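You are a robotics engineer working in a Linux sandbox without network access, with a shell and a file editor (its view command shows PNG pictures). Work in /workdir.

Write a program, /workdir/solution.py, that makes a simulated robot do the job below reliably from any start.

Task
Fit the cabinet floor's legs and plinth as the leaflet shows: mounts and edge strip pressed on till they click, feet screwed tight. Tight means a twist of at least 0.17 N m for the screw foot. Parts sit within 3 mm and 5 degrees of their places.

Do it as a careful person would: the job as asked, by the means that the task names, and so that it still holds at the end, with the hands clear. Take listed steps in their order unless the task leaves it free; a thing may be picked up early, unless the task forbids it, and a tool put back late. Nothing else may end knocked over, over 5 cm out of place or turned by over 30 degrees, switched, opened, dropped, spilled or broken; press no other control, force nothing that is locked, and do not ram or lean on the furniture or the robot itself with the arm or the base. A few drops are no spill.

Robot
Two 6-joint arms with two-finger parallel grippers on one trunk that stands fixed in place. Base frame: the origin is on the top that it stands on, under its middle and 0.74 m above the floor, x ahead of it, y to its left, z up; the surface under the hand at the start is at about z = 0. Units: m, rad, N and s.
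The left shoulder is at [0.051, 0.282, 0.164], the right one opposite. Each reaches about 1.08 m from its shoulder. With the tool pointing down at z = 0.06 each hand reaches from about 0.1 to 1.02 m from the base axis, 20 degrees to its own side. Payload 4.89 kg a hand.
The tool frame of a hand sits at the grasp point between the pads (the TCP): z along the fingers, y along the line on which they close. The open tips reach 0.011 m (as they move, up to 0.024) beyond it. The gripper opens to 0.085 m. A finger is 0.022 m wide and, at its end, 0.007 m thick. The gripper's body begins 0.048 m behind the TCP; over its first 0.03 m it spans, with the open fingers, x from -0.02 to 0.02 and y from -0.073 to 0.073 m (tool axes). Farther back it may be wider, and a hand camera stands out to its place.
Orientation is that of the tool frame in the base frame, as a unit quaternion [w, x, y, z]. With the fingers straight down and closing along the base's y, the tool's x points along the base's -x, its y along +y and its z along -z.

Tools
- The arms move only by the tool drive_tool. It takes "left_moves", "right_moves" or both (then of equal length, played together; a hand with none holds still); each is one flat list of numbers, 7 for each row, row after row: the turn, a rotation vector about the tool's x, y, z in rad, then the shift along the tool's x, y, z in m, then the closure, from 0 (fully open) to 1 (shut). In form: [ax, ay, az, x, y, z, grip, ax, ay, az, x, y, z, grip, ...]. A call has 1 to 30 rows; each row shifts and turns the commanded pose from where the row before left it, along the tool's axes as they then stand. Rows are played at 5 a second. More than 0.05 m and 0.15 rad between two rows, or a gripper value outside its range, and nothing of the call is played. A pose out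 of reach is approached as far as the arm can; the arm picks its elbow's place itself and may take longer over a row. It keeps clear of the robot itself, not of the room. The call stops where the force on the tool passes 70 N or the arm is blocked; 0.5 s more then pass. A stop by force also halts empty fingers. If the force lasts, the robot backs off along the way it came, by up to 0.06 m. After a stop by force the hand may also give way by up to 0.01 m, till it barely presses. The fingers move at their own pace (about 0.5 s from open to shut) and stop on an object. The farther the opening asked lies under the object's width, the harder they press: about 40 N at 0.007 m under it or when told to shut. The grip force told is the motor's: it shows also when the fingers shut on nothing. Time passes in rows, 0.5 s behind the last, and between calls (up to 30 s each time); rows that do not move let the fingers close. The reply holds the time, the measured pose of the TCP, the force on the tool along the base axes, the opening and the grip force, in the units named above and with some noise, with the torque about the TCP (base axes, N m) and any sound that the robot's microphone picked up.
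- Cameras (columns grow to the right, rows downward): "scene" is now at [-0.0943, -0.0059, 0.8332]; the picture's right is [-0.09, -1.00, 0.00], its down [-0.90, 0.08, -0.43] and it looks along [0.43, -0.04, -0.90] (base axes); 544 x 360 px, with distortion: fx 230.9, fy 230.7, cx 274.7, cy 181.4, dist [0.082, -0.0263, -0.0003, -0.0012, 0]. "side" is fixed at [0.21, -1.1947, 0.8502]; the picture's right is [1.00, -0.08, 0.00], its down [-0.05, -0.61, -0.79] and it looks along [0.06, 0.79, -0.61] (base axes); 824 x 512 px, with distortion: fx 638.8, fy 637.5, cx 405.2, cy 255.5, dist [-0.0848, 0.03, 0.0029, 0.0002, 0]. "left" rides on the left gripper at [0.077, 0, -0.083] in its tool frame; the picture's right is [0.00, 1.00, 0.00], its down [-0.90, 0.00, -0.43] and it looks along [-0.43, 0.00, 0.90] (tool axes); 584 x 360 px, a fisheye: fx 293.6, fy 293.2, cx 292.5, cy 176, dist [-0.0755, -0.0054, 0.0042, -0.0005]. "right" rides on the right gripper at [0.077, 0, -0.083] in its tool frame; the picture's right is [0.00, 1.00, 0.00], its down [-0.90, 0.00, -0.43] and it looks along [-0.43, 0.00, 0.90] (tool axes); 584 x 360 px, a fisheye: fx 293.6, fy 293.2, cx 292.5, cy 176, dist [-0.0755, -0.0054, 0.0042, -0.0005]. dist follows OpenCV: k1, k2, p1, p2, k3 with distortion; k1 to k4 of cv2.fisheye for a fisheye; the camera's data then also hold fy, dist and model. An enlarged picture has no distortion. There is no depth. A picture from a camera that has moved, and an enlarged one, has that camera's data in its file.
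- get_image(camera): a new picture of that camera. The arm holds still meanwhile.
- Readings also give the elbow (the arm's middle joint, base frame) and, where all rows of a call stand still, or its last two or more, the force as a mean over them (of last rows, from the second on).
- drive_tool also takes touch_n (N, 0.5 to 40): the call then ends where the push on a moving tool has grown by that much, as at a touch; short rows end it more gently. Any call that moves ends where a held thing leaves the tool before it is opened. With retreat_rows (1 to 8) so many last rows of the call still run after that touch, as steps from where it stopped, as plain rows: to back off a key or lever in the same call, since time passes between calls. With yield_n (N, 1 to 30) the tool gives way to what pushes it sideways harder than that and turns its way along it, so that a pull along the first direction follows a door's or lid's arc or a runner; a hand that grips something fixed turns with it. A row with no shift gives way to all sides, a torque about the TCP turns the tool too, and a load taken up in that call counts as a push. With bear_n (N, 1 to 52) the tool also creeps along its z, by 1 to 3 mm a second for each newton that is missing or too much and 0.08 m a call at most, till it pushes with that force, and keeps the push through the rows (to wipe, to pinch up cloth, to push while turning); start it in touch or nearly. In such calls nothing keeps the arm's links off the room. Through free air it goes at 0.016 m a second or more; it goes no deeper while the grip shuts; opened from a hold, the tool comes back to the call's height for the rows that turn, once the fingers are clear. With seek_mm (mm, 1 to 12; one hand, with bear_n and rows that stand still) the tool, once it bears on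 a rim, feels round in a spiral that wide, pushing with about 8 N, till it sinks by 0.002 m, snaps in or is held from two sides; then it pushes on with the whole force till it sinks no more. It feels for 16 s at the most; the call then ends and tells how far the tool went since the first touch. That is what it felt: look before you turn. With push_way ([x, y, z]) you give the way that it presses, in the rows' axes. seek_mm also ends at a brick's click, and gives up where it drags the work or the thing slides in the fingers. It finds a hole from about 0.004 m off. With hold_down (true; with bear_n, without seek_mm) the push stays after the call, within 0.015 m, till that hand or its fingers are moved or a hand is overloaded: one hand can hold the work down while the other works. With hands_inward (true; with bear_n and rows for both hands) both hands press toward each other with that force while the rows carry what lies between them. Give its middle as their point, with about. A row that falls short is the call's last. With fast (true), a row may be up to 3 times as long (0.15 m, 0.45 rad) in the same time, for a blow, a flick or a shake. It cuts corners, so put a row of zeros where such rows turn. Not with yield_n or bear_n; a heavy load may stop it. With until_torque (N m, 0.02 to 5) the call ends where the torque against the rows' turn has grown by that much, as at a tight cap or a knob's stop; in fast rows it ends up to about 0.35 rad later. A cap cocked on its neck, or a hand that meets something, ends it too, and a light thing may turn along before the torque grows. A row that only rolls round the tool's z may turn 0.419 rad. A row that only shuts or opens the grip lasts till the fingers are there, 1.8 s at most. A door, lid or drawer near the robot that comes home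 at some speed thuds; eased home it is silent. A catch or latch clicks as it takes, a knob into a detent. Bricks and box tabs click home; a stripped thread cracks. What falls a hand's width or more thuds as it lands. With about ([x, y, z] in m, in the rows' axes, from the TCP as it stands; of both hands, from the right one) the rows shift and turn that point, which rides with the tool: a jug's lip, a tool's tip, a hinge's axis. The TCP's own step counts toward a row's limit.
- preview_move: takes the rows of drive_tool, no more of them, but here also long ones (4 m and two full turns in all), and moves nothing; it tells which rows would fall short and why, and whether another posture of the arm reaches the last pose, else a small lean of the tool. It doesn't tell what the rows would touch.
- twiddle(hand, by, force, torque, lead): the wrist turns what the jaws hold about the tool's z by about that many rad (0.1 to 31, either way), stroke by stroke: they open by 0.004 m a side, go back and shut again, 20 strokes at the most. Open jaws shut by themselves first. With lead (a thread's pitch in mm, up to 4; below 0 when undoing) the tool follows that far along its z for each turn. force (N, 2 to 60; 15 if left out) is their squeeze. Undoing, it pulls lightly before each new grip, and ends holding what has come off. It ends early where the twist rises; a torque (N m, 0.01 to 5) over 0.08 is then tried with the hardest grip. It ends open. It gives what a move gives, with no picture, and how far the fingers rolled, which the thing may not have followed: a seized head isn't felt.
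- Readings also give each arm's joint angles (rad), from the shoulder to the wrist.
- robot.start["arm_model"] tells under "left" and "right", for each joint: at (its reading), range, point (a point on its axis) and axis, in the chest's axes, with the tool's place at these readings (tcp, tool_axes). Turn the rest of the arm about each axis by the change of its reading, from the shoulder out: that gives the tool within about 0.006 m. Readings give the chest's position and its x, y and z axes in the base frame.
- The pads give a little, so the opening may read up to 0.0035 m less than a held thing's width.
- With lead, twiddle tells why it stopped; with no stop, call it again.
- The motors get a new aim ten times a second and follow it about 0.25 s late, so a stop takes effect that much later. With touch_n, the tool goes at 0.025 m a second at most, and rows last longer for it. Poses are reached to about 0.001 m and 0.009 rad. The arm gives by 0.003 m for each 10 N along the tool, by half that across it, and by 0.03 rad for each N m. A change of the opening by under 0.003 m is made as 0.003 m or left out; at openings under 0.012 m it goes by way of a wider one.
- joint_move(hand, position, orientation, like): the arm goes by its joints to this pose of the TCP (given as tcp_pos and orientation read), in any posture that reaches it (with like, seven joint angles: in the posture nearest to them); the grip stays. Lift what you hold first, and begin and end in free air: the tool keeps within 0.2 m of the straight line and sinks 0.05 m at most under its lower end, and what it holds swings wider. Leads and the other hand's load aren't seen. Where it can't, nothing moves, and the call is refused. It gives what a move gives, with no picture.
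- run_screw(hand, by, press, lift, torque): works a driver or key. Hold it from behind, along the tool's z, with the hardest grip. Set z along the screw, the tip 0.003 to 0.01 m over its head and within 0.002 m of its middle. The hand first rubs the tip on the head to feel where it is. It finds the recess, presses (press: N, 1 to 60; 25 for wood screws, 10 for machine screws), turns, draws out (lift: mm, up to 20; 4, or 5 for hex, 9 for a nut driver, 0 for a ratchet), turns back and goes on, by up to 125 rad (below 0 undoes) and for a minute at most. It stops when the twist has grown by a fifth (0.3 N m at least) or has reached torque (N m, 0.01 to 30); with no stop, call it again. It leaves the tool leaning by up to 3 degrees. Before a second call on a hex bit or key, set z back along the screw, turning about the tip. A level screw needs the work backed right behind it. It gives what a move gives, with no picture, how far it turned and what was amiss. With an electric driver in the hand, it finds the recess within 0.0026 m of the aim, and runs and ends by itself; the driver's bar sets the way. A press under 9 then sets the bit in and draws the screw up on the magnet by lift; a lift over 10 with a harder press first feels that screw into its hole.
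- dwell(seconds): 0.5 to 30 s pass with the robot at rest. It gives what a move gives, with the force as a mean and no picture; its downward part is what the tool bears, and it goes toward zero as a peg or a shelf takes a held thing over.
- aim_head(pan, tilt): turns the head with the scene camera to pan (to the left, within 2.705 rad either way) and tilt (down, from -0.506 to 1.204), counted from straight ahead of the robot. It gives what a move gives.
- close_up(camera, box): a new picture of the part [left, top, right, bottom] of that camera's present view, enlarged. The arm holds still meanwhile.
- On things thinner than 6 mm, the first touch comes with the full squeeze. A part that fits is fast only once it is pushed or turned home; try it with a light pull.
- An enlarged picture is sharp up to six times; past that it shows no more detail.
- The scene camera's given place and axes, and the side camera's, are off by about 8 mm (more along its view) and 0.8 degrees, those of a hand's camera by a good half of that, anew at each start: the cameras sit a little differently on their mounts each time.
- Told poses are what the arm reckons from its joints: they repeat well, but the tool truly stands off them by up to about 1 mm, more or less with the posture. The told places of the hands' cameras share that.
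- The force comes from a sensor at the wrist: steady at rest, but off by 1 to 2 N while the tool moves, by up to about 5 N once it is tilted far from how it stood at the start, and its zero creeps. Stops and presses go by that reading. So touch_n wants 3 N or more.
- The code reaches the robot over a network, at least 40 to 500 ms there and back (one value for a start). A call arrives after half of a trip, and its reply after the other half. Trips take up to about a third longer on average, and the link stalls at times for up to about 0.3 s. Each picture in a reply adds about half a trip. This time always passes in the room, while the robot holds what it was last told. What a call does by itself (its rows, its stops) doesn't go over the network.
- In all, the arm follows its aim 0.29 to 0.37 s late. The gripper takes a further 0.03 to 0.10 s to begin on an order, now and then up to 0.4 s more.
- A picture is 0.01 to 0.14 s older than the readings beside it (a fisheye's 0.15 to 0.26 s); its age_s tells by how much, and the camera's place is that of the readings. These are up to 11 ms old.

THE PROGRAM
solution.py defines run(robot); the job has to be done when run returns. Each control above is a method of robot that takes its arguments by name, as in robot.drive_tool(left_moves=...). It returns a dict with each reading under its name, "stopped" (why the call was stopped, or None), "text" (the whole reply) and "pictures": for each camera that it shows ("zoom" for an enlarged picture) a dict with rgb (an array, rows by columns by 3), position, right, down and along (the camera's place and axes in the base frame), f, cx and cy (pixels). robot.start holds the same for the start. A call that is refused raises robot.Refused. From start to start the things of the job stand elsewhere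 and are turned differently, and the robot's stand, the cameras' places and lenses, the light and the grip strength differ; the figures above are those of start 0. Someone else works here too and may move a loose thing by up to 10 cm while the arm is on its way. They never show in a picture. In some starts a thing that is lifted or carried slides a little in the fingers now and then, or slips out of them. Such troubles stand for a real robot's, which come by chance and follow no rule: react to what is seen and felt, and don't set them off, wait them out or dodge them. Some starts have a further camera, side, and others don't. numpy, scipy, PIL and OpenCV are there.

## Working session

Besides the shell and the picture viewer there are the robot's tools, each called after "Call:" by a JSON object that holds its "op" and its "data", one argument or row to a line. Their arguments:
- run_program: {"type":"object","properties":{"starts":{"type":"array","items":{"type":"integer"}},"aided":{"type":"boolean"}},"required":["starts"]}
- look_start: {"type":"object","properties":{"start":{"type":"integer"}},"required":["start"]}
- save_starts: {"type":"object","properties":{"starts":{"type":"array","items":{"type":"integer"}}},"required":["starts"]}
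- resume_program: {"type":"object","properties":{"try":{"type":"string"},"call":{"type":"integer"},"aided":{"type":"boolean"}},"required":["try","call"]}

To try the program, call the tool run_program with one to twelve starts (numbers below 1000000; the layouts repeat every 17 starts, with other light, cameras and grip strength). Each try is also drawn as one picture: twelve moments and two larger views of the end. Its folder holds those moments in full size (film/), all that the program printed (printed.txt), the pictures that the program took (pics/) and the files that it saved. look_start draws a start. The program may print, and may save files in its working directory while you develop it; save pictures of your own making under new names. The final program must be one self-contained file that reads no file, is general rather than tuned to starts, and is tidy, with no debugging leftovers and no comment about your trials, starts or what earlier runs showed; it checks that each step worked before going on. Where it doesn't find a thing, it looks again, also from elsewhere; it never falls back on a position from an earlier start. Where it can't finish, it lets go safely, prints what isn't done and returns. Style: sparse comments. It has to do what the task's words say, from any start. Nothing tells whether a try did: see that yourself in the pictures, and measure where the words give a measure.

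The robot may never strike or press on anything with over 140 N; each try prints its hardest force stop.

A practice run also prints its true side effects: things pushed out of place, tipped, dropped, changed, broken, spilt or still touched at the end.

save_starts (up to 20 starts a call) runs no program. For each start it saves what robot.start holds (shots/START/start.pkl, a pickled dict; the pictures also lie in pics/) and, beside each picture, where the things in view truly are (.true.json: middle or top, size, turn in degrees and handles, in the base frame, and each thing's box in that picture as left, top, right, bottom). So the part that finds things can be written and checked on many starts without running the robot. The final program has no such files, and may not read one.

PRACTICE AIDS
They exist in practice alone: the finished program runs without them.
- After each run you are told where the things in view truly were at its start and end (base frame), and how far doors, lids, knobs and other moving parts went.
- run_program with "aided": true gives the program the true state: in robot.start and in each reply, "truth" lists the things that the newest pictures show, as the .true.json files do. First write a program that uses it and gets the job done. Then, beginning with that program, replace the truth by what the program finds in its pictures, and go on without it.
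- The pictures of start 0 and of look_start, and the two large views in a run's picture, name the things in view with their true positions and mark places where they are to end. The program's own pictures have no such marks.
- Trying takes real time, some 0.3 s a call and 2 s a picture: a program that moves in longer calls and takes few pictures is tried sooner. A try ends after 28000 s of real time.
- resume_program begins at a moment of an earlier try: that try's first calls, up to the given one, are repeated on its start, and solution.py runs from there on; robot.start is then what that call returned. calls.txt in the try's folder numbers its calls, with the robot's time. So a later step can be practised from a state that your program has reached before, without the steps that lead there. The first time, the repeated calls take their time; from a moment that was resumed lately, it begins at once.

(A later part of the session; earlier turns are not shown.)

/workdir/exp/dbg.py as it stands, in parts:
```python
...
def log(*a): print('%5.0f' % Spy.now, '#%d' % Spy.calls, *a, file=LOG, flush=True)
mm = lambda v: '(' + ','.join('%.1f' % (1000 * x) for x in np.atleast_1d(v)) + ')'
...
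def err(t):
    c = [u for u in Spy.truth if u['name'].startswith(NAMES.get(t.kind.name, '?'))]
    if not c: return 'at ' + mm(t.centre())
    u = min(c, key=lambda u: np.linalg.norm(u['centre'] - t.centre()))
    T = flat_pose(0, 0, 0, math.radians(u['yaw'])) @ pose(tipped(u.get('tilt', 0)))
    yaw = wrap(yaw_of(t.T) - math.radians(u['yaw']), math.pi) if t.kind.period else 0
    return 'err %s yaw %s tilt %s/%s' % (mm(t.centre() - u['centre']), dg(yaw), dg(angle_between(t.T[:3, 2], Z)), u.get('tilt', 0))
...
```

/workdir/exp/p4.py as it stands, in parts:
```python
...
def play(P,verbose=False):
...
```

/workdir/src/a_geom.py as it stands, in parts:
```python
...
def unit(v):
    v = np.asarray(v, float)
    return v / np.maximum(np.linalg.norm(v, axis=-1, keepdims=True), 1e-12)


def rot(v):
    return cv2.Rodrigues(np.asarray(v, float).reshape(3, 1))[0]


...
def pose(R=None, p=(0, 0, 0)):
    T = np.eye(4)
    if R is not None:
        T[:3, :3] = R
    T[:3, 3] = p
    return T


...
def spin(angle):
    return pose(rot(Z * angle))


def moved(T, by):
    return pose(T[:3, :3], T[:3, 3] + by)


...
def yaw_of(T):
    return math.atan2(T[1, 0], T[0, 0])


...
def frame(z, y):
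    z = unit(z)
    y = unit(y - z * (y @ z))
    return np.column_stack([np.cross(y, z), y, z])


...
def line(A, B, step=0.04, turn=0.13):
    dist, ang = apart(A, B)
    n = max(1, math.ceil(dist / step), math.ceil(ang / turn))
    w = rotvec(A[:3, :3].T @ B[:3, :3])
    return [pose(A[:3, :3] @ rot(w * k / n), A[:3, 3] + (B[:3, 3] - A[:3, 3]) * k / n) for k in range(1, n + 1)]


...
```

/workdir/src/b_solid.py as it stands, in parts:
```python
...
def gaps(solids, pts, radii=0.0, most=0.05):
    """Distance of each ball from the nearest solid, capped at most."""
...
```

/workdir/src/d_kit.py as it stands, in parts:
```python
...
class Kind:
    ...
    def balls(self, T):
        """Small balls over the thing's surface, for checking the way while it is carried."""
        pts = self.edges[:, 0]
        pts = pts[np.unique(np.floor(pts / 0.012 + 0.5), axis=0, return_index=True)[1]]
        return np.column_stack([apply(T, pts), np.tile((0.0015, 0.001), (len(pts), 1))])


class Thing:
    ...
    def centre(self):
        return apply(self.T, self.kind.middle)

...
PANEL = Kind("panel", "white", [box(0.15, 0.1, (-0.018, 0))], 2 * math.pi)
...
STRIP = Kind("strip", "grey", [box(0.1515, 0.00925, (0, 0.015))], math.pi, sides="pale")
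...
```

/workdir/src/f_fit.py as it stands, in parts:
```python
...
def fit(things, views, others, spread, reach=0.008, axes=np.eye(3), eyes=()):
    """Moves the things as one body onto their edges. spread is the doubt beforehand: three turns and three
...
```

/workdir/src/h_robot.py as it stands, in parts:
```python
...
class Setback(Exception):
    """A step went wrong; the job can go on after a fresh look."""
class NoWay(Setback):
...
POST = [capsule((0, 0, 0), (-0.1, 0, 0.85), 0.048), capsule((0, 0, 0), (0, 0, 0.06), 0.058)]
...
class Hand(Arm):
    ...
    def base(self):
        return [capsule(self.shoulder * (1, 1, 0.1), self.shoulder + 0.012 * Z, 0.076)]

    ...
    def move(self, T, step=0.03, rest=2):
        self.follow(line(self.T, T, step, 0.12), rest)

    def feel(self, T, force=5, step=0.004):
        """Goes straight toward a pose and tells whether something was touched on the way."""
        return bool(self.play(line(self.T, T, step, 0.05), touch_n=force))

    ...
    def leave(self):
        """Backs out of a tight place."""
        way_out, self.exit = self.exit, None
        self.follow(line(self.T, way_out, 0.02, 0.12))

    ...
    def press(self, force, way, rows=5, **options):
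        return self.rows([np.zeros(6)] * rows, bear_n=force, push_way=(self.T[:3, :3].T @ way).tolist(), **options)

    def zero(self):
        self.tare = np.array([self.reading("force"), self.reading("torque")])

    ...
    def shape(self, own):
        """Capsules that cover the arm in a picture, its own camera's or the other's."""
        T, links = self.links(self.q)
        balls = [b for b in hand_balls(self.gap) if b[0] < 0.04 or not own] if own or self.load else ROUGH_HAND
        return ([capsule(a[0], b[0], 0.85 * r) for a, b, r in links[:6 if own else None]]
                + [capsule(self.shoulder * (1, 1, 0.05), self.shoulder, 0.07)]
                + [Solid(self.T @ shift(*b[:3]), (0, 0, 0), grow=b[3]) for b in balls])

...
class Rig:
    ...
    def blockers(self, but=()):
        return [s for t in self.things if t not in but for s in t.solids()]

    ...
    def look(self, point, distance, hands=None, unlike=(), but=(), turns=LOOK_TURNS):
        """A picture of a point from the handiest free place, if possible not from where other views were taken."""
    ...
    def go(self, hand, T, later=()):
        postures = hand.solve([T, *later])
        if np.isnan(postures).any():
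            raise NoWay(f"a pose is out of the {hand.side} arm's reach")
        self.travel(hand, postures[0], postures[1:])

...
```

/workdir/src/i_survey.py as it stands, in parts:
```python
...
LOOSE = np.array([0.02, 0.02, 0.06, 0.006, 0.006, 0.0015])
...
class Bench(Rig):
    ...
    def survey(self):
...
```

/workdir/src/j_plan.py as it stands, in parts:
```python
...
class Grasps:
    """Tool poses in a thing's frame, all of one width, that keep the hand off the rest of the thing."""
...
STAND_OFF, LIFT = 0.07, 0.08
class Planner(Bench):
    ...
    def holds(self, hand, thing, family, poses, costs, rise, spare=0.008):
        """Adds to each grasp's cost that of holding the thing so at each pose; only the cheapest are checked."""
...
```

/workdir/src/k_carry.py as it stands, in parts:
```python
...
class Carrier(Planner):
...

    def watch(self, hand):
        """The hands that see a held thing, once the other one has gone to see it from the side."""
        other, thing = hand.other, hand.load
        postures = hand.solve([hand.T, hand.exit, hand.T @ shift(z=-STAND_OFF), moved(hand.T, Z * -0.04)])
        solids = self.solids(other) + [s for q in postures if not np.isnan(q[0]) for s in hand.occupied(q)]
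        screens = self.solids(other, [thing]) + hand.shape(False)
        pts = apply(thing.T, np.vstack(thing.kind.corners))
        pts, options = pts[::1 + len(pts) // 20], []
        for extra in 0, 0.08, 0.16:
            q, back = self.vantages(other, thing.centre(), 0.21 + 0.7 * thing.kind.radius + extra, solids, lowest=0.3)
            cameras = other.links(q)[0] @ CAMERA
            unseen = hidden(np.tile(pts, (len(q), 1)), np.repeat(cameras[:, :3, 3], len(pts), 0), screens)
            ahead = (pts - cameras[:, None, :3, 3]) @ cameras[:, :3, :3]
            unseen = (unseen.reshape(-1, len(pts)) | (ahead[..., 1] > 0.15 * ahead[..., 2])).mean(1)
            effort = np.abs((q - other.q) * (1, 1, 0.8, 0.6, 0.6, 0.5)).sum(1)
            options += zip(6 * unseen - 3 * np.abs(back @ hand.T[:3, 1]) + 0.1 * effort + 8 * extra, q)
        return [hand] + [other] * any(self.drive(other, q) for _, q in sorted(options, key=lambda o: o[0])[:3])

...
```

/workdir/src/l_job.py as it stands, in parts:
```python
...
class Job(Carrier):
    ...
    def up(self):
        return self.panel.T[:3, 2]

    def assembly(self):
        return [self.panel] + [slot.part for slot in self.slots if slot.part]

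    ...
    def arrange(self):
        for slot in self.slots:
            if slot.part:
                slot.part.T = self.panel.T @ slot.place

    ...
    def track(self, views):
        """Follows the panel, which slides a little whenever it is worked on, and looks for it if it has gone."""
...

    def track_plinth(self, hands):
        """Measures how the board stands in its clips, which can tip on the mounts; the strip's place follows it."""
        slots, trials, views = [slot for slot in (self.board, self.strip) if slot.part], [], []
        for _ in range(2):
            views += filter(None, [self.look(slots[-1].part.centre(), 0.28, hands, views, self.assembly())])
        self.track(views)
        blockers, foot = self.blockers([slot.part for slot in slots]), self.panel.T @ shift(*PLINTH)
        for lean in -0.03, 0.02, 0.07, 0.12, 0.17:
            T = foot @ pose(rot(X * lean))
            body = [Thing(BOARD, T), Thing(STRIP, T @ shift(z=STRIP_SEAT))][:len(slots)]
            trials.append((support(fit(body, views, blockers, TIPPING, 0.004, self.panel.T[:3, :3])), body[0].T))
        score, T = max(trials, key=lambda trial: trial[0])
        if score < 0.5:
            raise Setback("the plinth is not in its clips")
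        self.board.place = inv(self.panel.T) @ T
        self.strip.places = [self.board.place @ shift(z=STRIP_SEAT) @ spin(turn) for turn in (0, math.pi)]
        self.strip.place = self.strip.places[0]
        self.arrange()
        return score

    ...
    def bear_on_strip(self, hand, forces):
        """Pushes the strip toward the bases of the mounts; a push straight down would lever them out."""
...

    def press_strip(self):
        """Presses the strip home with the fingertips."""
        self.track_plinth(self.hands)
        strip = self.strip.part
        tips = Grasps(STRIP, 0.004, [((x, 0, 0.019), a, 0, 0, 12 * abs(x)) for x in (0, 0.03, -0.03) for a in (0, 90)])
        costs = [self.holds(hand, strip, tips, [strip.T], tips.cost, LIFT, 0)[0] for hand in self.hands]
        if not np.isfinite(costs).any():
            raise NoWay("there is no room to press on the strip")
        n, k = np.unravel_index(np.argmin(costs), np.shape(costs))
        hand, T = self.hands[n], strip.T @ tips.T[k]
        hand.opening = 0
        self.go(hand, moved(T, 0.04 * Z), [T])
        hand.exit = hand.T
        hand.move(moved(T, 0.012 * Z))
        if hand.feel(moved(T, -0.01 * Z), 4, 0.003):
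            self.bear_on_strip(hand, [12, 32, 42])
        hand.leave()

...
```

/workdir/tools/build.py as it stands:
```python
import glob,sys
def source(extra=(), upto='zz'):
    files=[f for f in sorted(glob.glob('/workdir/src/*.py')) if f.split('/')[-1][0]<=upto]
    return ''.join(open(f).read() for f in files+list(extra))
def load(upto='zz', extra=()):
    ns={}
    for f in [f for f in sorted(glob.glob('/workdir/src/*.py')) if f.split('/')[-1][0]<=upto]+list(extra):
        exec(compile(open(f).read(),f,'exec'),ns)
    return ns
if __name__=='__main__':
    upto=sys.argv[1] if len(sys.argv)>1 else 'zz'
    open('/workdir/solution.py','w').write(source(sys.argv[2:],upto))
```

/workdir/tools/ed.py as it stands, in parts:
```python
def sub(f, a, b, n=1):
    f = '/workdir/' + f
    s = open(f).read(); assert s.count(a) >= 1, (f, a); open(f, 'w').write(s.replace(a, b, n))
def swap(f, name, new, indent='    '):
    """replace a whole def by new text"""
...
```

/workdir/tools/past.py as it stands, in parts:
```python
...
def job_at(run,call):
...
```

```bash
cd /workdir && cat src/j_plan.py; cat tools/ed.py tools/lx.sh
```

```text
# ---------------------------------------------------------------- choosing grasps

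class Grasps:
    """Tool poses in a thing's frame, all of one width, that keep the hand off the rest of the thing."""

    def __init__(self, kind, width, specs, axes=np.eye(3), seats=True):
        poses, costs = [], []
        for point, across, lean, depth, cost in specs:
            closing = heading(math.radians(across))
            closing, approach = axes @ closing, axes @ rot(closing * math.radians(lean)) @ -Z
            for flip in 1, -1:
                poses.append(pose(frame(approach, flip * closing), point - approach * (tip_reach(width) - depth)))
                costs.append(cost)
        T, keep = np.array(poses), True
        for back, spare in (0, 0.003), (0.012, 0.006), (0.024, 0.006), (0.04, 0.006):
            balls = hand_balls(width + spare)
            pts = (balls[:, :3] - back * Z) @ T[:, :3, :3].transpose(0, 2, 1) + T[:, None, :3, 3]
            keep &= gaps(kind.solids, pts, balls[:, 3], 0.002).min(1) > 0
        self.width, self.T, self.cost, self.seats = width, T[keep], np.array(costs)[keep], seats


def corner_drop(lean, depth=0.009):
    """How far a leaning fingertip's corner lies beyond the point that is gripped."""
    return depth * abs(math.cos(math.radians(lean))) + 0.011 * abs(math.sin(math.radians(lean)))


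def grasp_table():
    """Grasps by kind; those that cannot seat a part only serve to get it out of a tight place."""
    around, skew = range(0, 360, 10), lambda a: abs(math.sin(math.radians(a)))
    along = [(x, lean) for x in np.arange(-0.12, 0.13, 0.03) for lean in (0, 20, -20, 35, -35, 50, -50)]
    on_tube = (0.022, 0.009, 0), (0.034, 0.009, 0.1), (0.043, 0.009, 0.3), (0.02, 0.005, 0.4), (0.034, 0.005, 0.5)
    return {
        MOUNT: [Grasps(MOUNT, 0.034, [((0, 0, 0.0055 + corner_drop(lean)), a, lean, 0.009, 0.3 * skew(a))
                                      for a in around for lean in (0, 15, 28, 38, 46, 54, 62)]),
                Grasps(MOUNT, 0.034, [((0, 0, z), a, lean, depth, cost + 0.5 * skew(a)) for a in around
                                      for lean in range(65, 150, 10) for z, depth, cost in on_tube], seats=False),
                Grasps(MOUNT, 0.058, [((0, y, z), a, lean, 0.005, 1) for a in (0, 180) for lean in range(35, 160, 10)
                                      for y in (-0.008, 0, 0.008) for z in (-0.002, 0.006)], seats=False),
                Grasps(MOUNT, 0.061, [((x, 0, 0.0195), 90, lean, 0.007, 1.5) for x in (-0.0145, 0.0145)
                                      for lean in range(0, 360, 10)], tipped(90), False),
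                Grasps(MOUNT, 0.01, [((x, 0, -0.0065), a, lean, depth, 2 - 100 * depth) for x in (-0.016, 0.016)
                                     for a in around for lean in (150, 160, 170, 180) for depth in (0.0015, 0.003)],
                       seats=False)],
        CLIP: [Grasps(CLIP, 0.044, [((0, 0, min(0.004 + corner_drop(lean), 0.016)), a, lean, 0.009, 0.2 * skew(a))
                                    for a in around for lean in (0, 15, 30, 40, 50)]),
               Grasps(CLIP, 0.044, [((0, 0, 0.011), a, lean, 0.005, 0.5) for a in around
                                    for lean in range(60, 181, 15)], seats=False),
               Grasps(CLIP, 0.0715, [((0, -0.0138, 0.016), a, lean, 0.007, 0.8) for a in (90, 270)
                                     for lean in range(0, 181, 15)], seats=False),
               Grasps(CLIP, 0.024, [((0, y, 0.018), a, lean, 0.007, 1) for a in (0, 180) for y in (-0.038, -0.052)
                                    for lean in range(0, 181, 15)], seats=False)],
        FOOT: [Grasps(FOOT, 0.0516, [((0, 0, 0.05), a, lean, 0.013, 0.6 * (lean > 0)) for a in around
                                     for lean in (0, 15, 28, 36, 43, 50, 57, 64)]),
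               Grasps(FOOT, 0.034, [((0, 0, 0.039 - corner_drop(lean)), a, lean, 0.009, 0.5) for a in around
                                    for lean in (*range(60, 130, 9), 131, 134, 137, 160, 180)], seats=False)],
        BOARD: [Grasps(BOARD, 0.012, [((x, 0, 0.064), 90, lean, 0.012, 12 * abs(x)) for x, lean in along])],
        STRIP: [Grasps(STRIP, 0.0188, [((x, 0, 0.0035 + corner_drop(lean, 0.006)), 90, lean, 0.006, 12 * abs(x))
                                      for x, lean in along]),
                Grasps(STRIP, 0.0188, [((x, 0, 0.0075), 90, lean, 0.003, 1 + 12 * abs(x)) for x in (-0.06, 0, 0.06)
                                      for lean in range(120, 250, 20)], seats=False)],
    }


class Move:
    """One carry: a hand takes a thing in a grasp and brings it to a target pose."""

    def __init__(self, cost, hand, thing, grasp, width, opening, target):
        self.cost, self.hand, self.thing, self.grasp = cost, hand, thing, grasp
        self.width, self.opening, self.target, self.final = width, opening, target, True


def awkwardness(T):
    """Grows as the tool leans and as its camera sinks to the bench."""
    lean = np.arccos(np.clip(-T[..., 2, 2], -1, 1))
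    return lean ** 2 + 1.2 * np.maximum(0.45 - T[..., 2, :3] @ unit(CAMERA[:3, 3]), 0) + np.where(lean > 1.15, np.inf, 0)


STAND_OFF, LIFT = 0.07, 0.08


class Planner(Bench):
    def __init__(self, robot):
        super().__init__(robot)
        self.grasps = grasp_table()

    def tightness(self, hand, T, rise, solids, opening):
        """A cost for each tool pose, from the room along the ways in and up; infinite where there is none."""
        balls, first = hand_balls(opening), hand.solve(T)
        least = np.where(np.isnan(first[:, 0]), -1, 0.012)
        for back, up in (0, 0), (0.02, 0), (0, 0.025), (0.045, 0), (0, rise / 2), (STAND_OFF, 0), (0, rise):
            live = np.flatnonzero(least > 0.0015)
            P = T[live].copy()
            P[:, :3, 3] += up * Z - back * P[:, :3, 2]
            q = hand.solve(P)
            free = hand.clearance(q, solids, balls, 0.012)
            least[live] = np.minimum(least[live], np.where(np.abs(q - first[live]).max(1) < 1, free, -1))
        return np.where(least > 0.0015, 0.003 / np.maximum(least, 0.0015), np.inf)

    def holds(self, hand, thing, family, poses, costs, rise, spare=0.008):
        """Adds to each grasp's cost that of holding the thing so at each pose; only the cheapest are checked."""
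        T = np.array(poses)[:, None] @ family.T
        cost = costs + awkwardness(T)
        for failure in hand.failures:
            alike = (T[..., :3, :3] * failure[:3, :3]).sum((-1, -2)) > 2.8
            cost += 1.5 * (alike & (np.linalg.norm(T[..., :3, 3] - failure[:3, 3], axis=-1) < 0.02))
        live = np.isfinite(cost)
        q = hand.solve(T[live])
        effort = 0.03 * np.abs(q - hand.q).sum(1) + 0.1 * (3 - hand.sign * q[:, 5]) * (thing.kind is FOOT and rise > LIFT)
        cost[live] += np.nan_to_num(effort, nan=np.inf)
        cost[cost.argsort(1).argsort(1) >= max(900 // len(T), 5)] = np.inf
        live = np.isfinite(cost)
        cost[live] += self.tightness(hand, T[live], rise, self.solids(hand, [thing]), family.width + spare)
        return cost

    def families(self, thing, seating):
        return [(hand, family) for hand in self.hands for family in self.grasps[thing.kind] if family.seats or not seating]

    def moves(self, thing, targets, rise, seating):
        """For each target pose, the best way to carry the thing there in one grasp, or None."""
        best, spares = [None] * len(targets), (0.014, 0.007)
        for hand, family in self.families(thing, seating):
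            picks = np.vstack([self.holds(hand, thing, family, [thing.T], family.cost + 0.006 / s, LIFT, s) for s in spares])
            costs = self.holds(hand, thing, family, targets, picks.min(0), rise)
            for n, (k, cost) in enumerate(zip(costs.argmin(1), costs.min(1))):
                if cost < (best[n].cost if best[n] else np.inf):
                    opening = family.width + spares[picks[:, k].argmin()]
                    best[n] = Move(cost, hand, thing, family.T[k], family.width, opening, targets[n])
        return best

    def free_poses(self, thing, rests):
        """Poses in which a thing would lie clear of all else on the bench, at the roomiest places."""
        grid, size = level_grid((0.42, 0, 0.012), 0.02, (12, 34)).reshape(-1, 3), thing.kind.radius
        solids = self.blockers([thing]) + self.fixtures + [s for hand in self.hands for s in hand.base()]
        room = np.minimum(gaps(solids, grid, most=0.12), -self.top.distance(grid) - 0.03)
        worth, poses = np.where(room > min(size, 0.05) + 0.015, room + 0.1 - 0.05 * np.abs(grid[:, 1]), -1), []
        while len(poses) < 72 * len(rests) and worth.max() > 0:
            spot = grid[worth.argmax()]
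            worth[np.linalg.norm(grid - spot, axis=1) < 0.12] = -1
            for T in (moved(spin(k * math.pi / 6) @ rest, spot * (1, 1, 0)) for rest in rests for k in range(12)):
                pts = thing.kind.balls(T)[:, :3]
                if size < 0.05 or min(gaps(solids, pts).min(), -self.top.distance(pts).max() - 0.01) > 0.02:
                    poses.append(T)
        return poses

    def detour(self, thing, targets, rise):
        """A move that sets the thing down elsewhere, from where it is easier to carry to a target."""
        poses = self.free_poses(thing, thing.kind.stable)
        moves = [m for m in self.moves(thing, poses, LIFT, False) if m] if poses else []
        if not moves:
            return None
        onward = np.array([20 - 5 * m.target[2, 2] for m in moves])
        for hand, family in self.families(thing, True) if targets else []:
            costs = self.holds(hand, thing, family, targets, family.cost + 0.4, rise).min(0)
            onward = np.minimum(onward, self.holds(hand, thing, family, [m.target for m in moves], costs, LIFT, 0.014).min(1))
        for move, rest in zip(moves, onward):
            move.cost, move.final = move.cost + rest, False
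        return min(moves, key=lambda m: m.cost)

    def plan(self, things, targets, rise):
        """The next move toward bringing one of the things to one of the targets."""
        moves = [m for thing in things for m in self.moves(thing, targets, rise, True) if m]
        for thing in things:
            if min([m.cost for m in moves if m.final] + [m.cost - 3 for m in moves if not m.final], default=9) > 3.5:
                moves += filter(None, [self.detour(thing, targets, rise)])
        return min(moves, key=lambda m: m.cost, default=None)
def sub(f, a, b, n=1):
    f = '/workdir/' + f
    s = open(f).read(); assert s.count(a) >= 1, (f, a); open(f, 'w').write(s.replace(a, b, n))
def swap(f, name, new, indent='    '):
    """replace a whole def by new text"""
    import re
    f = '/workdir/' + f; s = open(f).read()
    m = re.search(r'^%sdef %s\(.*?(?=^\n*(?:%s\S|\S)(?<!\)))' % (indent, name, indent), s, re.S | re.M)
    lines = s.split('\n'); i = next(k for k, l in enumerate(lines) if l.startswith('%sdef %s(' % (indent, name)))
    j = i + 1
    while j < len(lines) and (not lines[j].strip() or lines[j].startswith(indent + ' ')): j += 1
    while not lines[j - 1].strip(): j -= 1
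    if not new.strip(): j += 1
    open(f, 'w').write('\n'.join(lines[:i] + (new.strip('\n').split('\n') if new.strip() else []) + lines[j:]))
#!/bin/bash
# lx.sh RUN [filter]
grep -E " > |Trace|Error|SETBACK" /workdir/runs/$1/log.txt | grep -E "${2:-.}" | sed -E "s/ +/ /g; s/^ [0-9]+ #[0-9]+ > //; s/\[ /[/g; s/\. / /g; s/\.\]/]/g; s/, /,/g; s/\(0.0,0.0,0.0\) //; s/loose /L/; s/pops /P/" | cut -c1-150
```

```bash
cd /workdir && python - <<'E'
import sys; sys.path[:0]=['tools']
from ed import *
swap('src/l_job.py','press_strip','''
    def press_strip(self):
        """Presses the strip home with the fingertips."""
        self.track_plinth(self.hands)
        hand = self.touch(self.strip.part, [(x, 0, 0.019) for x in (0, 0.03, -0.03)], (0, 90))
        self.bear_on_strip(hand, [12, 32, 42])
        hand.leave()
''')
sub('src/k_carry.py','''    def watch(self, hand):''','''    def touch(self, thing, points, turns):
        """Sets a hand's shut fingertips on a thing, from just above the handiest of some points in its frame."""
        tips = Grasps(thing.kind, 0.004, [(p, a, 0, 0, 12 * math.hypot(*p[:2])) for p in points for a in turns])
        costs = [self.holds(hand, thing, tips, [thing.T], tips.cost, LIFT, 0)[0] for hand in self.hands]
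        if not np.isfinite(costs).any():
            raise NoWay(f"there is no room to press on the {thing.kind.name}")
        n, k = np.unravel_index(np.argmin(costs), np.shape(costs))
        hand, T = self.hands[n], thing.T @ tips.T[k]
        hand.opening = 0
        self.go(hand, moved(T, 0.06 * Z), [T])
        hand.exit = hand.T
        hand.move(moved(T, 0.012 * Z))
        hand.zero()
        if not hand.feel(moved(T, -0.012 * Z), 4, 0.003):
            raise Setback(f"the {thing.kind.name} was not felt")
        return hand

    def watch(self, hand):''')
sub('src/l_job.py','''    def track_plinth(self, hands):''','''    def level_panel(self, far=0.045):
        """A panel that tips over the mat's edge is slid a little farther onto it: the plinth needs it level."""
        if self.up[2] > math.cos(0.012):
            return
        body, uphill = self.assembly(), unit(self.up * (-1, -1, 0))
        rim = np.vstack([t.kind.balls(t.T) for t in body])
        rim = rim[rim[:, 2] > 0.008]
        solids = self.blockers(body) + self.fixtures + POST + [s for hand in self.hands for s in hand.base()]
        ways = [far * share * rot(Z * turn) @ uphill for share in (1, 0.7) for turn in (0, 0.2, -0.2, 0.4, -0.4)]
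        free = lambda way: min(gaps(solids, rim[:, :3] + t * way, rim[:, 3]).min() for t in (0.5, 1)) > 0.002
        for way in list(filter(free, ways))[:1]:
            hand = self.touch(self.panel, [(0, y, 0.004) for y in (0, 0.02, -0.02)], range(0, 180, 30))
            hand.press(25, -Z)
            hand.play(line(hand.T, moved(hand.T, way), 0.003, 0.1), 2, bear_n=25)
            hand.press(2, -Z)
            hand.exit = moved(hand.exit, way)
            hand.leave()
            self.panel.T, self.views = moved(self.panel.T, way), []
            self.arrange()
            for _ in range(3):
                self.look(self.panel.T[:3, 3], 0.3, unlike=self.views, but=body)
            self.track(self.views)
            fit([self.panel], self.views, self.blockers([self.panel]), LOOSE, 0.004)
            self.arrange()

    def track_plinth(self, hands):''')
E
cat > exp/e_slide.py <<'E'

def work(s):
    s.survey(); s.look(s.panel.centre(), 0.3); log('> BEFORE', mm(s.panel.T[:3,3]), np.round(s.up,3), err(s.panel))
    s.level_panel(0.04 if s.panel.T[1,3] > 0.1 else 0.075); log('> AFTER', mm(s.panel.T[:3,3]), np.round(s.up,3), err(s.panel))
Job.work = work
E
grep -n "def balls" -A14 src/d_kit.py; grep -n "def gaps" -A22 src/b_solid.py; python tools/build.py zz exp/dbg.py exp/e_slide.py
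```

```text
24:    def balls(self, T):
25-        """Small balls over the thing's surface, for checking the way while it is carried."""
26-        pts = self.edges[:, 0]
27-        pts = pts[np.unique(np.floor(pts / 0.012 + 0.5), axis=0, return_index=True)[1]]
28-        return np.column_stack([apply(T, pts), np.tile((0.0015, 0.001), (len(pts), 1))])
29-
30-
31-class Thing:
32-    def __init__(self, kind, T, score=0.0):
33-        self.kind, self.T, self.views, self.score, self.backing = kind, T, [], score, 0.0
34-
35-    def centre(self):
36-        return apply(self.T, self.kind.middle)
37-
38-    def solids(self, grow=0.0):
60:def gaps(solids, pts, radii=0.0, most=0.05):
61-    """Distance of each ball from the nearest solid, capped at most."""
62-    shape = pts.shape[:-1]
63-    radii = np.broadcast_to(radii, shape).ravel()
64-    pts = pts.reshape(-1, 3)
65-    out = np.full(len(pts), most)
66-    x, y, z = np.ascontiguousarray(pts.T)
67-    span, low, high = radii + most, pts.min(0), pts.max(0)
68-    widest = span.max()
69-    for s in solids:
70-        c, e = s.T[:3, 3], s.reach
71-        if (c - e - widest > high).any() or (c + e + widest < low).any():
72-            continue
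73-        near = np.flatnonzero(np.abs(y - c[1]) < span + e[1])
74-        near = near[(np.abs(x[near] - c[0]) < span[near] + e[0]) & (np.abs(z[near] - c[2]) < span[near] + e[2])]
75-        if len(near):
76-            out[near] = np.minimum(out[near], s.distance(pts[near]) - radii[near])
77-    return out.reshape(shape)
```

Call:
{"op": "run_program", "data": {
  "starts": [2,9],
  "aided": true
}}

```text
start 2: the program ran to its end; ended at 160 s after 61 calls; force stops 1, the hardest at 70 N; side effects: none; picture: runs/034_start2/film.png
truly, at the start (base frame, m): cabinet floor panel middle [0.199, 0.16, 0.012], turned -84.0 degrees; plinth clip middle [0.546, 0.557, 0.015], turned 31.0 degrees; plinth clip middle [0.51, -0.227, 0.015], turned 22.0 degrees; plinth board middle [0.34, 0.36, 0.047], turned 0.0 degrees; leg mount middle [0.387, 0.245, 0.023], turned -96.0 degrees; screw foot middle [0.403, 0.472, 0.028], turned 117.0 degrees; leg mount middle [0.145, -0.176, 0.02], turned -82.0 degrees; screw foot middle [0.229, -0.292, 0.028], turned -164.0 degrees; leg mount middle [0.174, 0.549, 0.02], turned 49.0 degrees; screw foot middle [0.472, 0.297, 0.028], turned 107.0 degrees; leg mount middle [0.438, 0.102, 0.023], turned -3.0 degrees; screw foot middle [0.34, -0.335, 0.028], turned -26.0 degrees; plinth edge strip middle [0.351, -0.07, 0.008], turned -2.0 degrees; leaflet middle [0.629, 0.091, 0.133], turned -93.0 degrees
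truly, at the end (base frame, m): cabinet floor panel middle [0.199, 0.16, 0.012], turned -84.0 degrees; plinth clip middle [0.546, 0.557, 0.015], turned 31.0 degrees; plinth clip middle [0.51, -0.227, 0.015], turned 22.0 degrees; plinth board middle [0.34, 0.36, 0.047], turned 0.0 degrees; leg mount middle [0.387, 0.245, 0.023], turned -96.0 degrees; screw foot middle [0.403, 0.472, 0.028], turned 117.0 degrees; leg mount middle [0.145, -0.176, 0.02], turned -82.0 degrees; screw foot middle [0.229, -0.292, 0.028], turned -164.0 degrees; leg mount middle [0.174, 0.549, 0.02], turned 49.0 degrees; screw foot middle [0.472, 0.297, 0.028], turned 107.0 degrees; leg mount middle [0.438, 0.102, 0.023], turned -3.0 degrees; screw foot middle [0.34, -0.335, 0.028], turned -26.0 degrees; plinth edge strip middle [0.351, -0.07, 0.008], turned -2.0 degrees
Stopped: the panel was not where it had been
Not done: a mount is not fitted; a mount is not fitted; a mount is not fitted; a mount is not fitted; a clip is not fitted; a clip is not fitted; a foot is not fitted; a foot is not fitted; a foot is not fitted; a foot is not fitted; a board is not fitted; a strip is not fitted

start 9: the program ran to its end; ended at 174 s after 63 calls; force stops 0; side effects: none; picture: runs/034_start9/film.png
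truly, at the start (base frame, m): cabinet floor panel middle [0.213, -0.012, 0.012], turned -95.0 degrees; plinth clip middle [0.461, 0.332, 0.015], turned 176.0 degrees; plinth clip middle [0.406, -0.275, 0.015], turned -170.0 degrees; plinth board middle [0.34, 0.21, 0.047], turned 0.0 degrees; leg mount middle [0.285, 0.437, 0.02], turned 81.0 degrees; screw foot middle [0.359, 0.523, 0.028], turned -53.0 degrees; leg mount middle [0.484, -0.392, 0.02], turned -178.0 degrees; screw foot middle [0.249, -0.49, 0.028], turned -116.0 degrees; leg mount middle [0.345, 0.29, 0.044], turned -90.0 degrees; screw foot middle [0.606, 0.337, 0.028], turned 129.0 degrees; leg mount middle [0.451, -0.005, 0.021], turned 122.0 degrees; screw foot middle [0.411, -0.368, 0.02], turned 133.0 degrees; plinth edge strip middle [0.34, -0.21, 0.008], turned 0.0 degrees; leaflet middle [0.637, 0.03, 0.133], turned -85.0 degrees
truly, at the end (base frame, m): cabinet floor panel middle [0.213, -0.012, 0.012], turned -95.0 degrees; plinth clip middle [0.461, 0.332, 0.015], turned 176.0 degrees; plinth clip middle [0.406, -0.275, 0.015], turned -170.0 degrees; plinth board middle [0.34, 0.21, 0.047], turned 0.0 degrees; leg mount middle [0.285, 0.437, 0.02], turned 81.0 degrees; screw foot middle [0.359, 0.523, 0.028], turned -53.0 degrees; leg mount middle [0.484, -0.392, 0.02], turned -178.0 degrees; screw foot middle [0.249, -0.49, 0.028], turned -116.0 degrees; leg mount middle [0.345, 0.29, 0.044], turned -90.0 degrees; screw foot middle [0.606, 0.337, 0.028], turned 129.0 degrees; leg mount middle [0.451, -0.005, 0.021], turned 122.0 degrees; screw foot middle [0.411, -0.368, 0.02], turned 133.0 degrees; plinth edge strip middle [0.34, -0.21, 0.008], turned 0.0 degrees
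Stopped: the panel was not where it had been
Not done: a mount is not fitted; a mount is not fitted; a mount is not fitted; a mount is not fitted; a clip is not fitted; a clip is not fitted; a foot is not fitted; a foot is not fitted; a foot is not fitted; a foot is not fitted; a board is not fitted; a strip is not fitted
```

```bash
cd /workdir && for r in 2 9; do tail -22 runs/034_start$r/log.txt | cut -c1-260; done
```

```text
   54 #22 look (200.4,155.1,82.5) True 
   83 #34 look (200.4,155.1,82.5) True 
  116 #40 look (546.1,555.4,14.6) True 
  116 #40 survey pa77(198.5,160.2,11) bo76(340.3,361,46.1) le93(630,90,133.3) bl82(299.6,483.8,12.5) bl72(299.4,-183,11.3) mo87(144.4,-175.7,19.3) mo82(175.2,547.9,19.7) mo81(439.6,101.3,20.4) mo78(388.4,246.4,20) st78(351.8,-69.5,7.1) cl73(510.2,-226.8,12.4) 
  123 #42 look (198.5,160.2,11.0) True 
  123 #42 > BEFORE (198.3,160.2,19.9) [-0.025 -0.001  1.   ] err (-0.5,0.2,-1.0) yaw -0.3 tilt 1.4/1
  130 #45      l {'touch_n': 4} 9 p (197.3,160.7,44.4) F [0.1, 0.0, 1.7] T [-0.01, -0.03, 0.01] gap 0.0 q5 1.244  stopped in row 8 (left hand): the force on the tool changed by as much as was asked; the commanded pose now li
  132 #46      l {'bear_n': 25} 5 p (197.3,160.7,44.3) F [-4.8, 4.8, 23.5] T [0.04, 0.13, 0.01] gap 0.0 q5 1.244  
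  134 #47      l {'bear_n': 25} 16 p (201.0,160.6,44.5) F [-0.1, 0.2, 2.0] T [-0.05, -0.17, 0.0] gap 0.0 q5 1.237  stopped in row 4 (left hand): the force on the tool passed its limit at 70 N (the readings are from after the 
  136 #48      l {'bear_n': 2} 5 p (200.5,160.6,44.5) F [-0.8, 0.4, 0.7] T [-0.07, -0.13, 0.01] gap 0.0 q5 1.237  
  140 #51 look (238.2,162.1,19.9) True 
  143 #53 look (238.2,162.1,19.9) True 
  148 #55 look (238.2,162.1,19.9) True 
  148 #55 follow_panel False err (39.5,2.1,-1.0) yaw -0.3 tilt 1.4/1 at (238.2,162.1,19.9) -84.3 
  150 #57 look (238.2,162.1,59.9) True 
  154 #59 look (238.2,162.1,59.9) True 
  154 #59 follow_panel False err (39.5,2.1,-1.0) yaw -0.3 tilt 1.4/1 at (238.2,162.1,19.9) -84.3 
  154 #59 follow_panel True err (-0.8,-0.3,-1.4) yaw -0.3 tilt 1.2/1 at (198.0,159.7,19.6) -84.3 
  154 #59 track SETBACK the panel was not where it had been
  160 #61 finish loose 0 
  160 #61 cpu 29.944871403
   58 #21 look (215.9,-11.2,76.3) True 
   80 #33 look (215.9,-11.2,76.3) True 
  112 #39 look (461.3,332.0,15.1) True 
  119 #41 look (461.1,332.0,14.8) True 
  119 #41 survey pa90(213.3,-12.2,11.2) bo83(340.9,210.6,45.9) le93(636,36,133.3) bl78(300.7,-333.2,12.4) bl75(300.7,331.3,11.9) mo87(345.9,290.7,43.4) mo86(452.2,-4.7,21.1) mo86(484.5,-392.4,19.7) mo78(286.2,437.4,18.6) st79(341,-210.7,7.5) cl79(407.2,-276.5,
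  126 #43 look (213.3,-12.2,11.2) True 
  126 #43 > BEFORE (213.1,-12.2,20.2) [-0.03   0.003  1.   ] err (0.3,-0.2,-0.8) yaw 0.2 tilt 1.7/2
  134 #46      l {'touch_n': 4} 9 p (212.4,-12.5,44.9) F [-0.2, -0.3, 0.9] T [-0.01, -0.02, 0.01] gap 0.0 q5 2.433  stopped in row 8 (left hand): the force on the tool changed by as much as was asked; the commanded pose now li
  136 #47      l {'bear_n': 25} 5 p (212.4,-12.5,44.7) F [-4.0, 5.7, 24.2] T [0.21, 0.03, 0.02] gap 0.0 q5 2.435  
  143 #48      l {'bear_n': 25} 27 p (284.1,-19.1,44.9) F [-14.9, 2.4, 24.7] T [0.07, 0.29, 0.03] gap 0.0 q5 2.314  
  145 #49      l {'bear_n': 2} 5 p (286.7,-18.7,45.1) F [-1.0, 0.3, 3.1] T [0.01, 0.02, -0.01] gap 0.0 q5 2.316  
  152 #53 look (287.7,-19.4,20.2) True 
  156 #55 look (287.7,-19.4,20.2) True 
  161 #57 look (287.7,-19.4,20.2) True 
  161 #57 follow_panel False err (75.0,-7.4,-0.8) yaw 0.2 tilt 1.7/2 at (287.7,-19.4,20.2) -94.8 
  163 #59 look (287.7,-19.4,60.2) True 
  168 #61 look (287.7,-19.4,60.2) True 
  168 #61 follow_panel False err (75.0,-7.4,-0.8) yaw 0.2 tilt 1.7/2 at (287.7,-19.4,20.2) -94.8 
  168 #61 follow_panel True err (0.1,0.3,-1.5) yaw 0.2 tilt 1.5/2 at (212.9,-11.7,19.5) -94.8 
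  168 #61 track SETBACK the panel was not where it had been
  174 #63 finish loose 0 
  174 #63 cpu 28.179992582
```

```bash
cd /workdir && grep -n "PANEL =" -A6 src/d_kit.py; grep -n "def tip_reach" -A8 src/c_arm.py; grep -n "def hand_balls" -A28 src/c_arm.py; grep -n "def frame" -A8 src/a_geom.py;  grep -n "def line" -A10 src/*.py
```

```text
49:PANEL = Kind("panel", "white", [box(0.15, 0.1, (-0.018, 0))], 2 * math.pi)
50-MOUNT = Kind("mount", "dark", [box(0.029, 0.021, (0, 0.0045), 0.008), cylinder(0.017, (0.0045, 0.05), bevel=(0, 0.001))]
51-             + [cylinder(0.005, (-0.011, 0), x, bevel=(0.0017, 0)) for x in (-0.016, 0.016)], math.pi, 4)
52-CLIP = Kind("clip", "red", [cylinder(0.022, (0, 0.022)), box(0.012, (-0.0486, -0.018), (0, 0.0035)),
53-                            box(0.012, (-0.0317, -0.028), (0, 0.03)), box(0.012, (-0.049, -0.0448), (0, 0.03))],
54-            2 * math.pi, 2)
55-FOOT = Kind("foot", "grey", [cylinder(0.0115, (0, 0.016), bevel=(0.002, 0)), cylinder(0.017, (0.016, 0.044)),
10:def tip_reach(gap):
11-    return 0.011 + math.sqrt(0.0575 ** 2 - (gap / 2 - 0.0057) ** 2) - 0.044
12-
13-
14-def hand_balls(gap):
15-    """Rows of x, y, z, radius and spare margin in the tool frame."""
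16-    h, tip, swing = gap / 2, tip_reach(gap), 0.8 * (1 - gap / FULL_GAP)
17-    knuckle, heel = np.array([h + 0.0075, tip - 0.0445]), np.array([h + 0.0255, tip - 0.051])
18-    crank = np.array([0.0306, -0.0835]) + 0.0321 * heading(swing - 0.19)[:2]
14:def hand_balls(gap):
15-    """Rows of x, y, z, radius and spare margin in the tool frame."""
16-    h, tip, swing = gap / 2, tip_reach(gap), 0.8 * (1 - gap / FULL_GAP)
17-    knuckle, heel = np.array([h + 0.0075, tip - 0.0445]), np.array([h + 0.0255, tip - 0.051])
18-    crank = np.array([0.0306, -0.0835]) + 0.0321 * heading(swing - 0.19)[:2]
19-    finger = [(x, h + 0.004, tip - z, 0.004, 0) for x in (-0.007, 0, 0.007) for z in np.arange(0.004, 0.036, 0.0075)]
20-    finger += [(x, h + y, tip - 0.001, 0.001, 0) for x in (-0.01, 0.01) for y in (0.001, 0.006)]
21-    finger += [(x, h + 0.008, tip - z, 0.005, 0) for x in (-0.004, 0.004) for z in (0.014, 0.024, 0.033)]
22-    finger += [(x, *knuckle, 0.008, 0.001) for x in (-0.0115, 0, 0.0115)]
23-    finger += [(x, *(knuckle + heel) / 2, 0.007, 0.001) for x in (-0.007, 0.007)]
24-    finger += [(x, *heel + t * (crank - heel), 0.008, 0.002) for x in (-0.007, 0.007) for t in (0, 0.33, 0.67, 1)]
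25-    finger += [(x, *knuckle + t * ((0.0132, -0.0775) - knuckle), 0.007, 0.001) for x in (-0.0125, 0.0125)
26-               for t in (0.25, 0.5)]
27-    finger += [(0, 0.022, -0.073, 0.022, 0.002), (-0.038, 0.01, -0.087, 0.018, 0.005),
28-               (-0.038, 0.01, -0.103, 0.018, 0.005)]
29-    body = [(0, 0, -0.07, 0.022, 0.002), (0, 0, -0.105, 0.04, 0.005), (0, 0, -0.14, 0.043, 0.005),
30-            (0.083, 0, -0.095, 0.022, 0.005), (0.052, 0, -0.108, 0.012, 0.005)]
31-    return np.vstack([finger, np.multiply(finger, (1, -1, 1, 1, 1)), body])
32-
33-
34-ROUGH_HAND = np.array([(0, 0, -0.14, 0.043), (0, 0, -0.1, 0.045), (0.083, 0, -0.095, 0.024), (-0.038, 0, -0.095, 0.026)]
35-                      + [(0, s * y, z, r) for s in (-1, 1)
36-                         for y, z, r in ((0.05, -0.08, 0.025), (0.045, -0.045, 0.03), (0.028, 0.0, 0.03))])
37-
38-
39-class Arm:
40-    """Kinematics in the elbow-up, wrist-out posture; q holds the six moving joints."""
41-
42-    def __init__(self, side, start):
74:def frame(z, y):
75-    z = unit(z)
76-    y = unit(y - z * (y @ z))
77-    return np.column_stack([np.cross(y, z), y, z])
78-
79-
80-def apart(A, B):
81-    return np.linalg.norm(A[:3, 3] - B[:3, 3]), np.linalg.norm(rotvec(A[:3, :3].T @ B[:3, :3]))
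82-
src/a_geom.py:84:def line(A, B, step=0.04, turn=0.13):
src/a_geom.py-85-    dist, ang = apart(A, B)
src/a_geom.py-86-    n = max(1, math.ceil(dist / step), math.ceil(ang / turn))
src/a_geom.py-87-    w = rotvec(A[:3, :3].T @ B[:3, :3])
src/a_geom.py-88-    return [pose(A[:3, :3] @ rot(w * k / n), A[:3, 3] + (B[:3, 3] - A[:3, 3]) * k / n) for k in range(1, n + 1)]
src/a_geom.py-89-
src/a_geom.py-90-
src/a_geom.py-91-def ring(radius, z, n=24, centre=(0, 0)):
src/a_geom.py-92-    a = np.arange(n) * 2 * math.pi / n
src/a_geom.py-93-    return np.column_stack([centre[0] + radius * np.cos(a), centre[1] + radius * np.sin(a), np.full(n, z)])
--
src/l_job.py:118:    def line_up(self, hand, slot, target):
src/l_job.py-119-        """Brings the held part to just above its place, correcting by eye."""
src/l_job.py-120-        slot.place = min(slot.places, key=lambda place: apart(self.panel.T @ place, target)[1])
src/l_job.py-121-        goal = lambda height: self.panel.T @ shift(z=height) @ slot.place @ inv(hand.hold)
src/l_job.py-122-        self.go(hand, goal(slot.entry + 0.06), [goal(0)])
src/l_job.py-123-        self.track([hand.picture()])
src/l_job.py-124-        hand.exit = hand.T
src/l_job.py-125-        hand.feel(goal(slot.entry + 0.025), 6, 0.005)
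src/l_job.py-126-        watchers = self.watch(hand)
src/l_job.py-127-        for _ in range(4):
src/l_job.py-128-            views = [h.picture() for h in watchers]
```

```bash
cd /workdir && python - <<'E'
import sys; sys.path[:0]=['tools']
from ed import *
swap('src/k_carry.py','touch','''
    def reach(self, thing, family, poses):
        """Brings a hand above the handiest of some tool poses at a thing; returns the hand and that pose."""
        costs = [self.holds(hand, thing, family, poses, family.cost, LIFT, 0).max(0) for hand in self.hands]
        if not np.isfinite(costs).any():
            raise NoWay(f"there is no room to push on the {thing.kind.name}")
        n, k = np.unravel_index(np.argmin(costs), np.shape(costs))
        hand, T = self.hands[n], poses[0] @ family.T[k]
        hand.opening = family.width
        self.go(hand, moved(T, LIFT * Z), [P @ family.T[k] for P in poses])
        hand.exit = hand.T
        hand.move(moved(T, 0.025 * Z))
        hand.zero()
        return hand, T
''')
swap('src/l_job.py','press_strip','''
    def press_strip(self):
        """Presses the strip home with the fingertips."""
        self.track_plinth(self.hands)
        tips = Grasps(STRIP, 0, [((x, 0, 0.019), a, 0, 0, 12 * abs(x)) for x in (0, 0.03, -0.03) for a in (0, 90)])
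        hand, T = self.reach(self.strip.part, tips, [self.strip.part.T])
        if hand.feel(moved(T, -0.01 * Z), 4, 0.003):
            self.bear_on_strip(hand, [12, 32, 42])
        hand.leave()
''')
swap('src/l_job.py','level_panel','''
    def level_panel(self, far=0.045):
        """A panel that tips over the mat's edge is pushed a little farther onto it: the plinth needs it level."""
        panel, body = self.panel, self.assembly()
        out = min((X, -X, Y, -Y), key=lambda way: panel.T[2, :3] @ way)
        rim = np.vstack([t.kind.balls(t.T) for t in body])[:, :3]
        solids = self.blockers(body) + self.fixtures + POST + [s for hand in self.hands for s in hand.base()]
        ways = [far * spin(yaw_of(panel.T) + turn)[:3, :3] @ -out for turn in (0, 0.15, -0.15, 0.3, -0.3)]
        ways = [way for way in ways if min(gaps(solids, rim + t * way).min() for t in (0.5, 1)) > 0.002]
        if panel.T[2, :3] @ out > -0.012 or not ways:
            return
        edge = out * (0.169, 0.119, 0) - 0.01 * Z
        tips = Grasps(PANEL, 0.06, [(edge, 90 * abs(out[0]), lean, 0, 0) for lean in (0, 12, -12, 24, -24)])
        hand, T = self.reach(panel, tips, [panel.T, moved(panel.T, ways[0])])
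        if hand.feel(T, 5):
            raise Setback("the fingers met something beside the panel")
        hand.feel(moved(T, ways[0] + 0.008 * unit(ways[0])), 30)
        slid = hand.T[:3, 3] - T[:3, 3] - 0.008 * unit(ways[0])
        hand.move(moved(T, slid), 0.004)
        hand.exit = moved(hand.exit, slid)
        hand.leave()
        panel.T, self.views = moved(panel.T, slid), []
        self.arrange()
        for _ in range(3):
            self.look(panel.centre(), 0.3, unlike=self.views, but=body)
        self.track(self.views)
        fit(body, self.views, self.blockers(body), LOOSE, 0.004)
        self.arrange()
''')
E
grep -n "^def fit" -A45 src/f_fit.py; python tools/build.py zz exp/dbg.py exp/e_slide.py; cat > exp/m2.py <<'E'
import sys; sys.path[:0]=['/workdir/tools']
from past import *
for run,call in ('031_start2',100),('031_start9',100),('031_start2',500),('031_start9',900):
    s=job_at(run,call); print(run,[k.done for k in s.slots])
    def go(hand,T,later=()): print(hand.side,np.round(T,3)); raise Setback('x')
    s.go=go
    try: s.level_panel(0.045); print('nothing')
    except Setback as e: print(e)
E
OMP_NUM_THREADS=1 python exp/m2.py
```

```text
42:def fit(things, views, others, spread, reach=0.008, axes=np.eye(3), eyes=()):
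43-    """Moves the things as one body onto their edges. spread is the doubt beforehand: three turns and three
44-    shifts in the given axes. Any eyes are calibrated as well. Returns, for each view, the points that were
45-    looked for and those that were found."""
46-    first = 6 + 6 * len(eyes)
47-    doubt = np.r_[spread, [0.01, 0.01, 0.01, 0.005, 0.005, 0.005] * len(eyes), [0.0004, 0.0004, 0.0004, 0.4] * len(views)]
48-    x, counts = np.zeros(len(doubt)), np.zeros((len(views), 2))
49-    for stage, span in enumerate(reach * np.array([1, 0.7, 0.4, 0.2, 0.1, 0.1])):
50-        rows, misses, scales, weights, owner = [], [], [], [], []
51-        pivot = things[0].centre()
52-        counts[:] = 0
53-        for k, view in enumerate(views):
54-            for thing in things:
55-                pts, normal = outline(thing, view, others + [s for t in things if t is not thing for s in t.solids()])
56-                if len(pts) < 3:
57-                    continue
58-                slope = np.column_stack([((view.project(pts + 1e-5 * d) - view.project(pts)) * normal).sum(1) * 1e5
59-                                         for d in np.eye(3)])
60-                miss, pixels = find_edges(view, pts, normal, thing.kind.sides, span)
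61-                J = np.zeros((len(pts), len(x)))
62-                J[:, :6] = np.hstack([np.cross(pts - pivot, slope) @ axes, slope @ axes])
63-                if view.eye in eyes:
64-                    R, at = view.T[:3, :3], 6 + 6 * eyes.index(view.eye)
65-                    J[:, at:at + 6] = -np.hstack([np.cross(pts - view.T[:3, 3], slope) @ R, slope @ R])
66-                J[:, first + 4 * k:][:, :4] = np.column_stack([slope, np.full(len(pts), thing is things[0])])
67-                ok = ~np.isnan(miss)
68-                counts[k, 0] += len(pts)
69-                rows.append(J[ok])
70-                misses.append((miss - J[:, first:] @ x[first:])[ok])
71-                scales.append(np.maximum(0.25 * pixels[ok], 0.6))
72-                weights.append(np.full(ok.sum(), 4 * min(1, 40 / len(pts))))
73-                owner.append(np.full(ok.sum(), k))
74-        if not rows:
75-            break
76-        J, miss, scale, weight, owner = map(np.concatenate, (rows, misses, scales, weights, owner))
77-        step = np.zeros(len(x))
78-        for _ in range(5):
79-            w = weight * (0.6 / scale) ** 2 / (1 + ((miss - J @ step) / scale) ** 2)
80-            step = np.linalg.solve(J.T @ (J * w[:, None]) + np.diag(doubt ** -2), J.T @ (w * miss) - x / doubt ** 2)
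81-        x += step
82-        counts[:, 1] = np.bincount(owner, np.abs(miss - J @ step) < 1.2, len(views))
83-        change = shift(*pivot) @ pose(rot(axes @ step[:3]), axes @ step[3:6]) @ shift(*-pivot)
84-        for thing in things:
85-            thing.T = change @ thing.T
86-        for eye, d in zip(eyes, step[6:first].reshape(-1, 6)):
87-            eye.T = eye.T @ pose(rot(d[:3]), d[3:])
031_start2 [False, False, False, True, False, False, False, False, False, False, False, False]
left [[-0.995 -0.098  0.024  0.079]
 [-0.098  0.995  0.003  0.149]
 [-0.024  0.001 -1.     0.107]
 [ 0.     0.     0.     1.   ]]
x
031_start9 [False, False, True, False, False, False, False, False, False, False, False, False]
right [[ 0.978 -0.091 -0.188  0.098]
 [-0.09  -0.996  0.014 -0.001]
 [-0.188  0.003 -0.982  0.107]
 [ 0.     0.     0.     1.   ]]
x
031_start2 [True, True, True, True, True, True, True, True, True, True, True, False]
there is no room to push on the panel
031_start9 [True, True, True, True, True, True, True, False, True, True, False, False]
left [[ 0.982 -0.079 -0.174  0.096]
 [-0.078 -0.997  0.011 -0.002]
 [-0.174  0.003 -0.985  0.105]
 [ 0.     0.     0.     1.   ]]
x
```

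```bash
cd /workdir && python - <<'E'
import sys; sys.path[:0]=['tools']
from ed import *
sub('src/l_job.py','''        self.track(self.views)
        fit(body, self.views, self.blockers(body), LOOSE, 0.004)
        self.arrange()
''','''        for reach in 0.01, 0.004:
            fit(body, self.views, self.blockers(body), LOOSE, reach)
        self.track(self.views)
''')
E
python tools/build.py zz exp/dbg.py exp/e_slide.py
```

```text
(no output)
```

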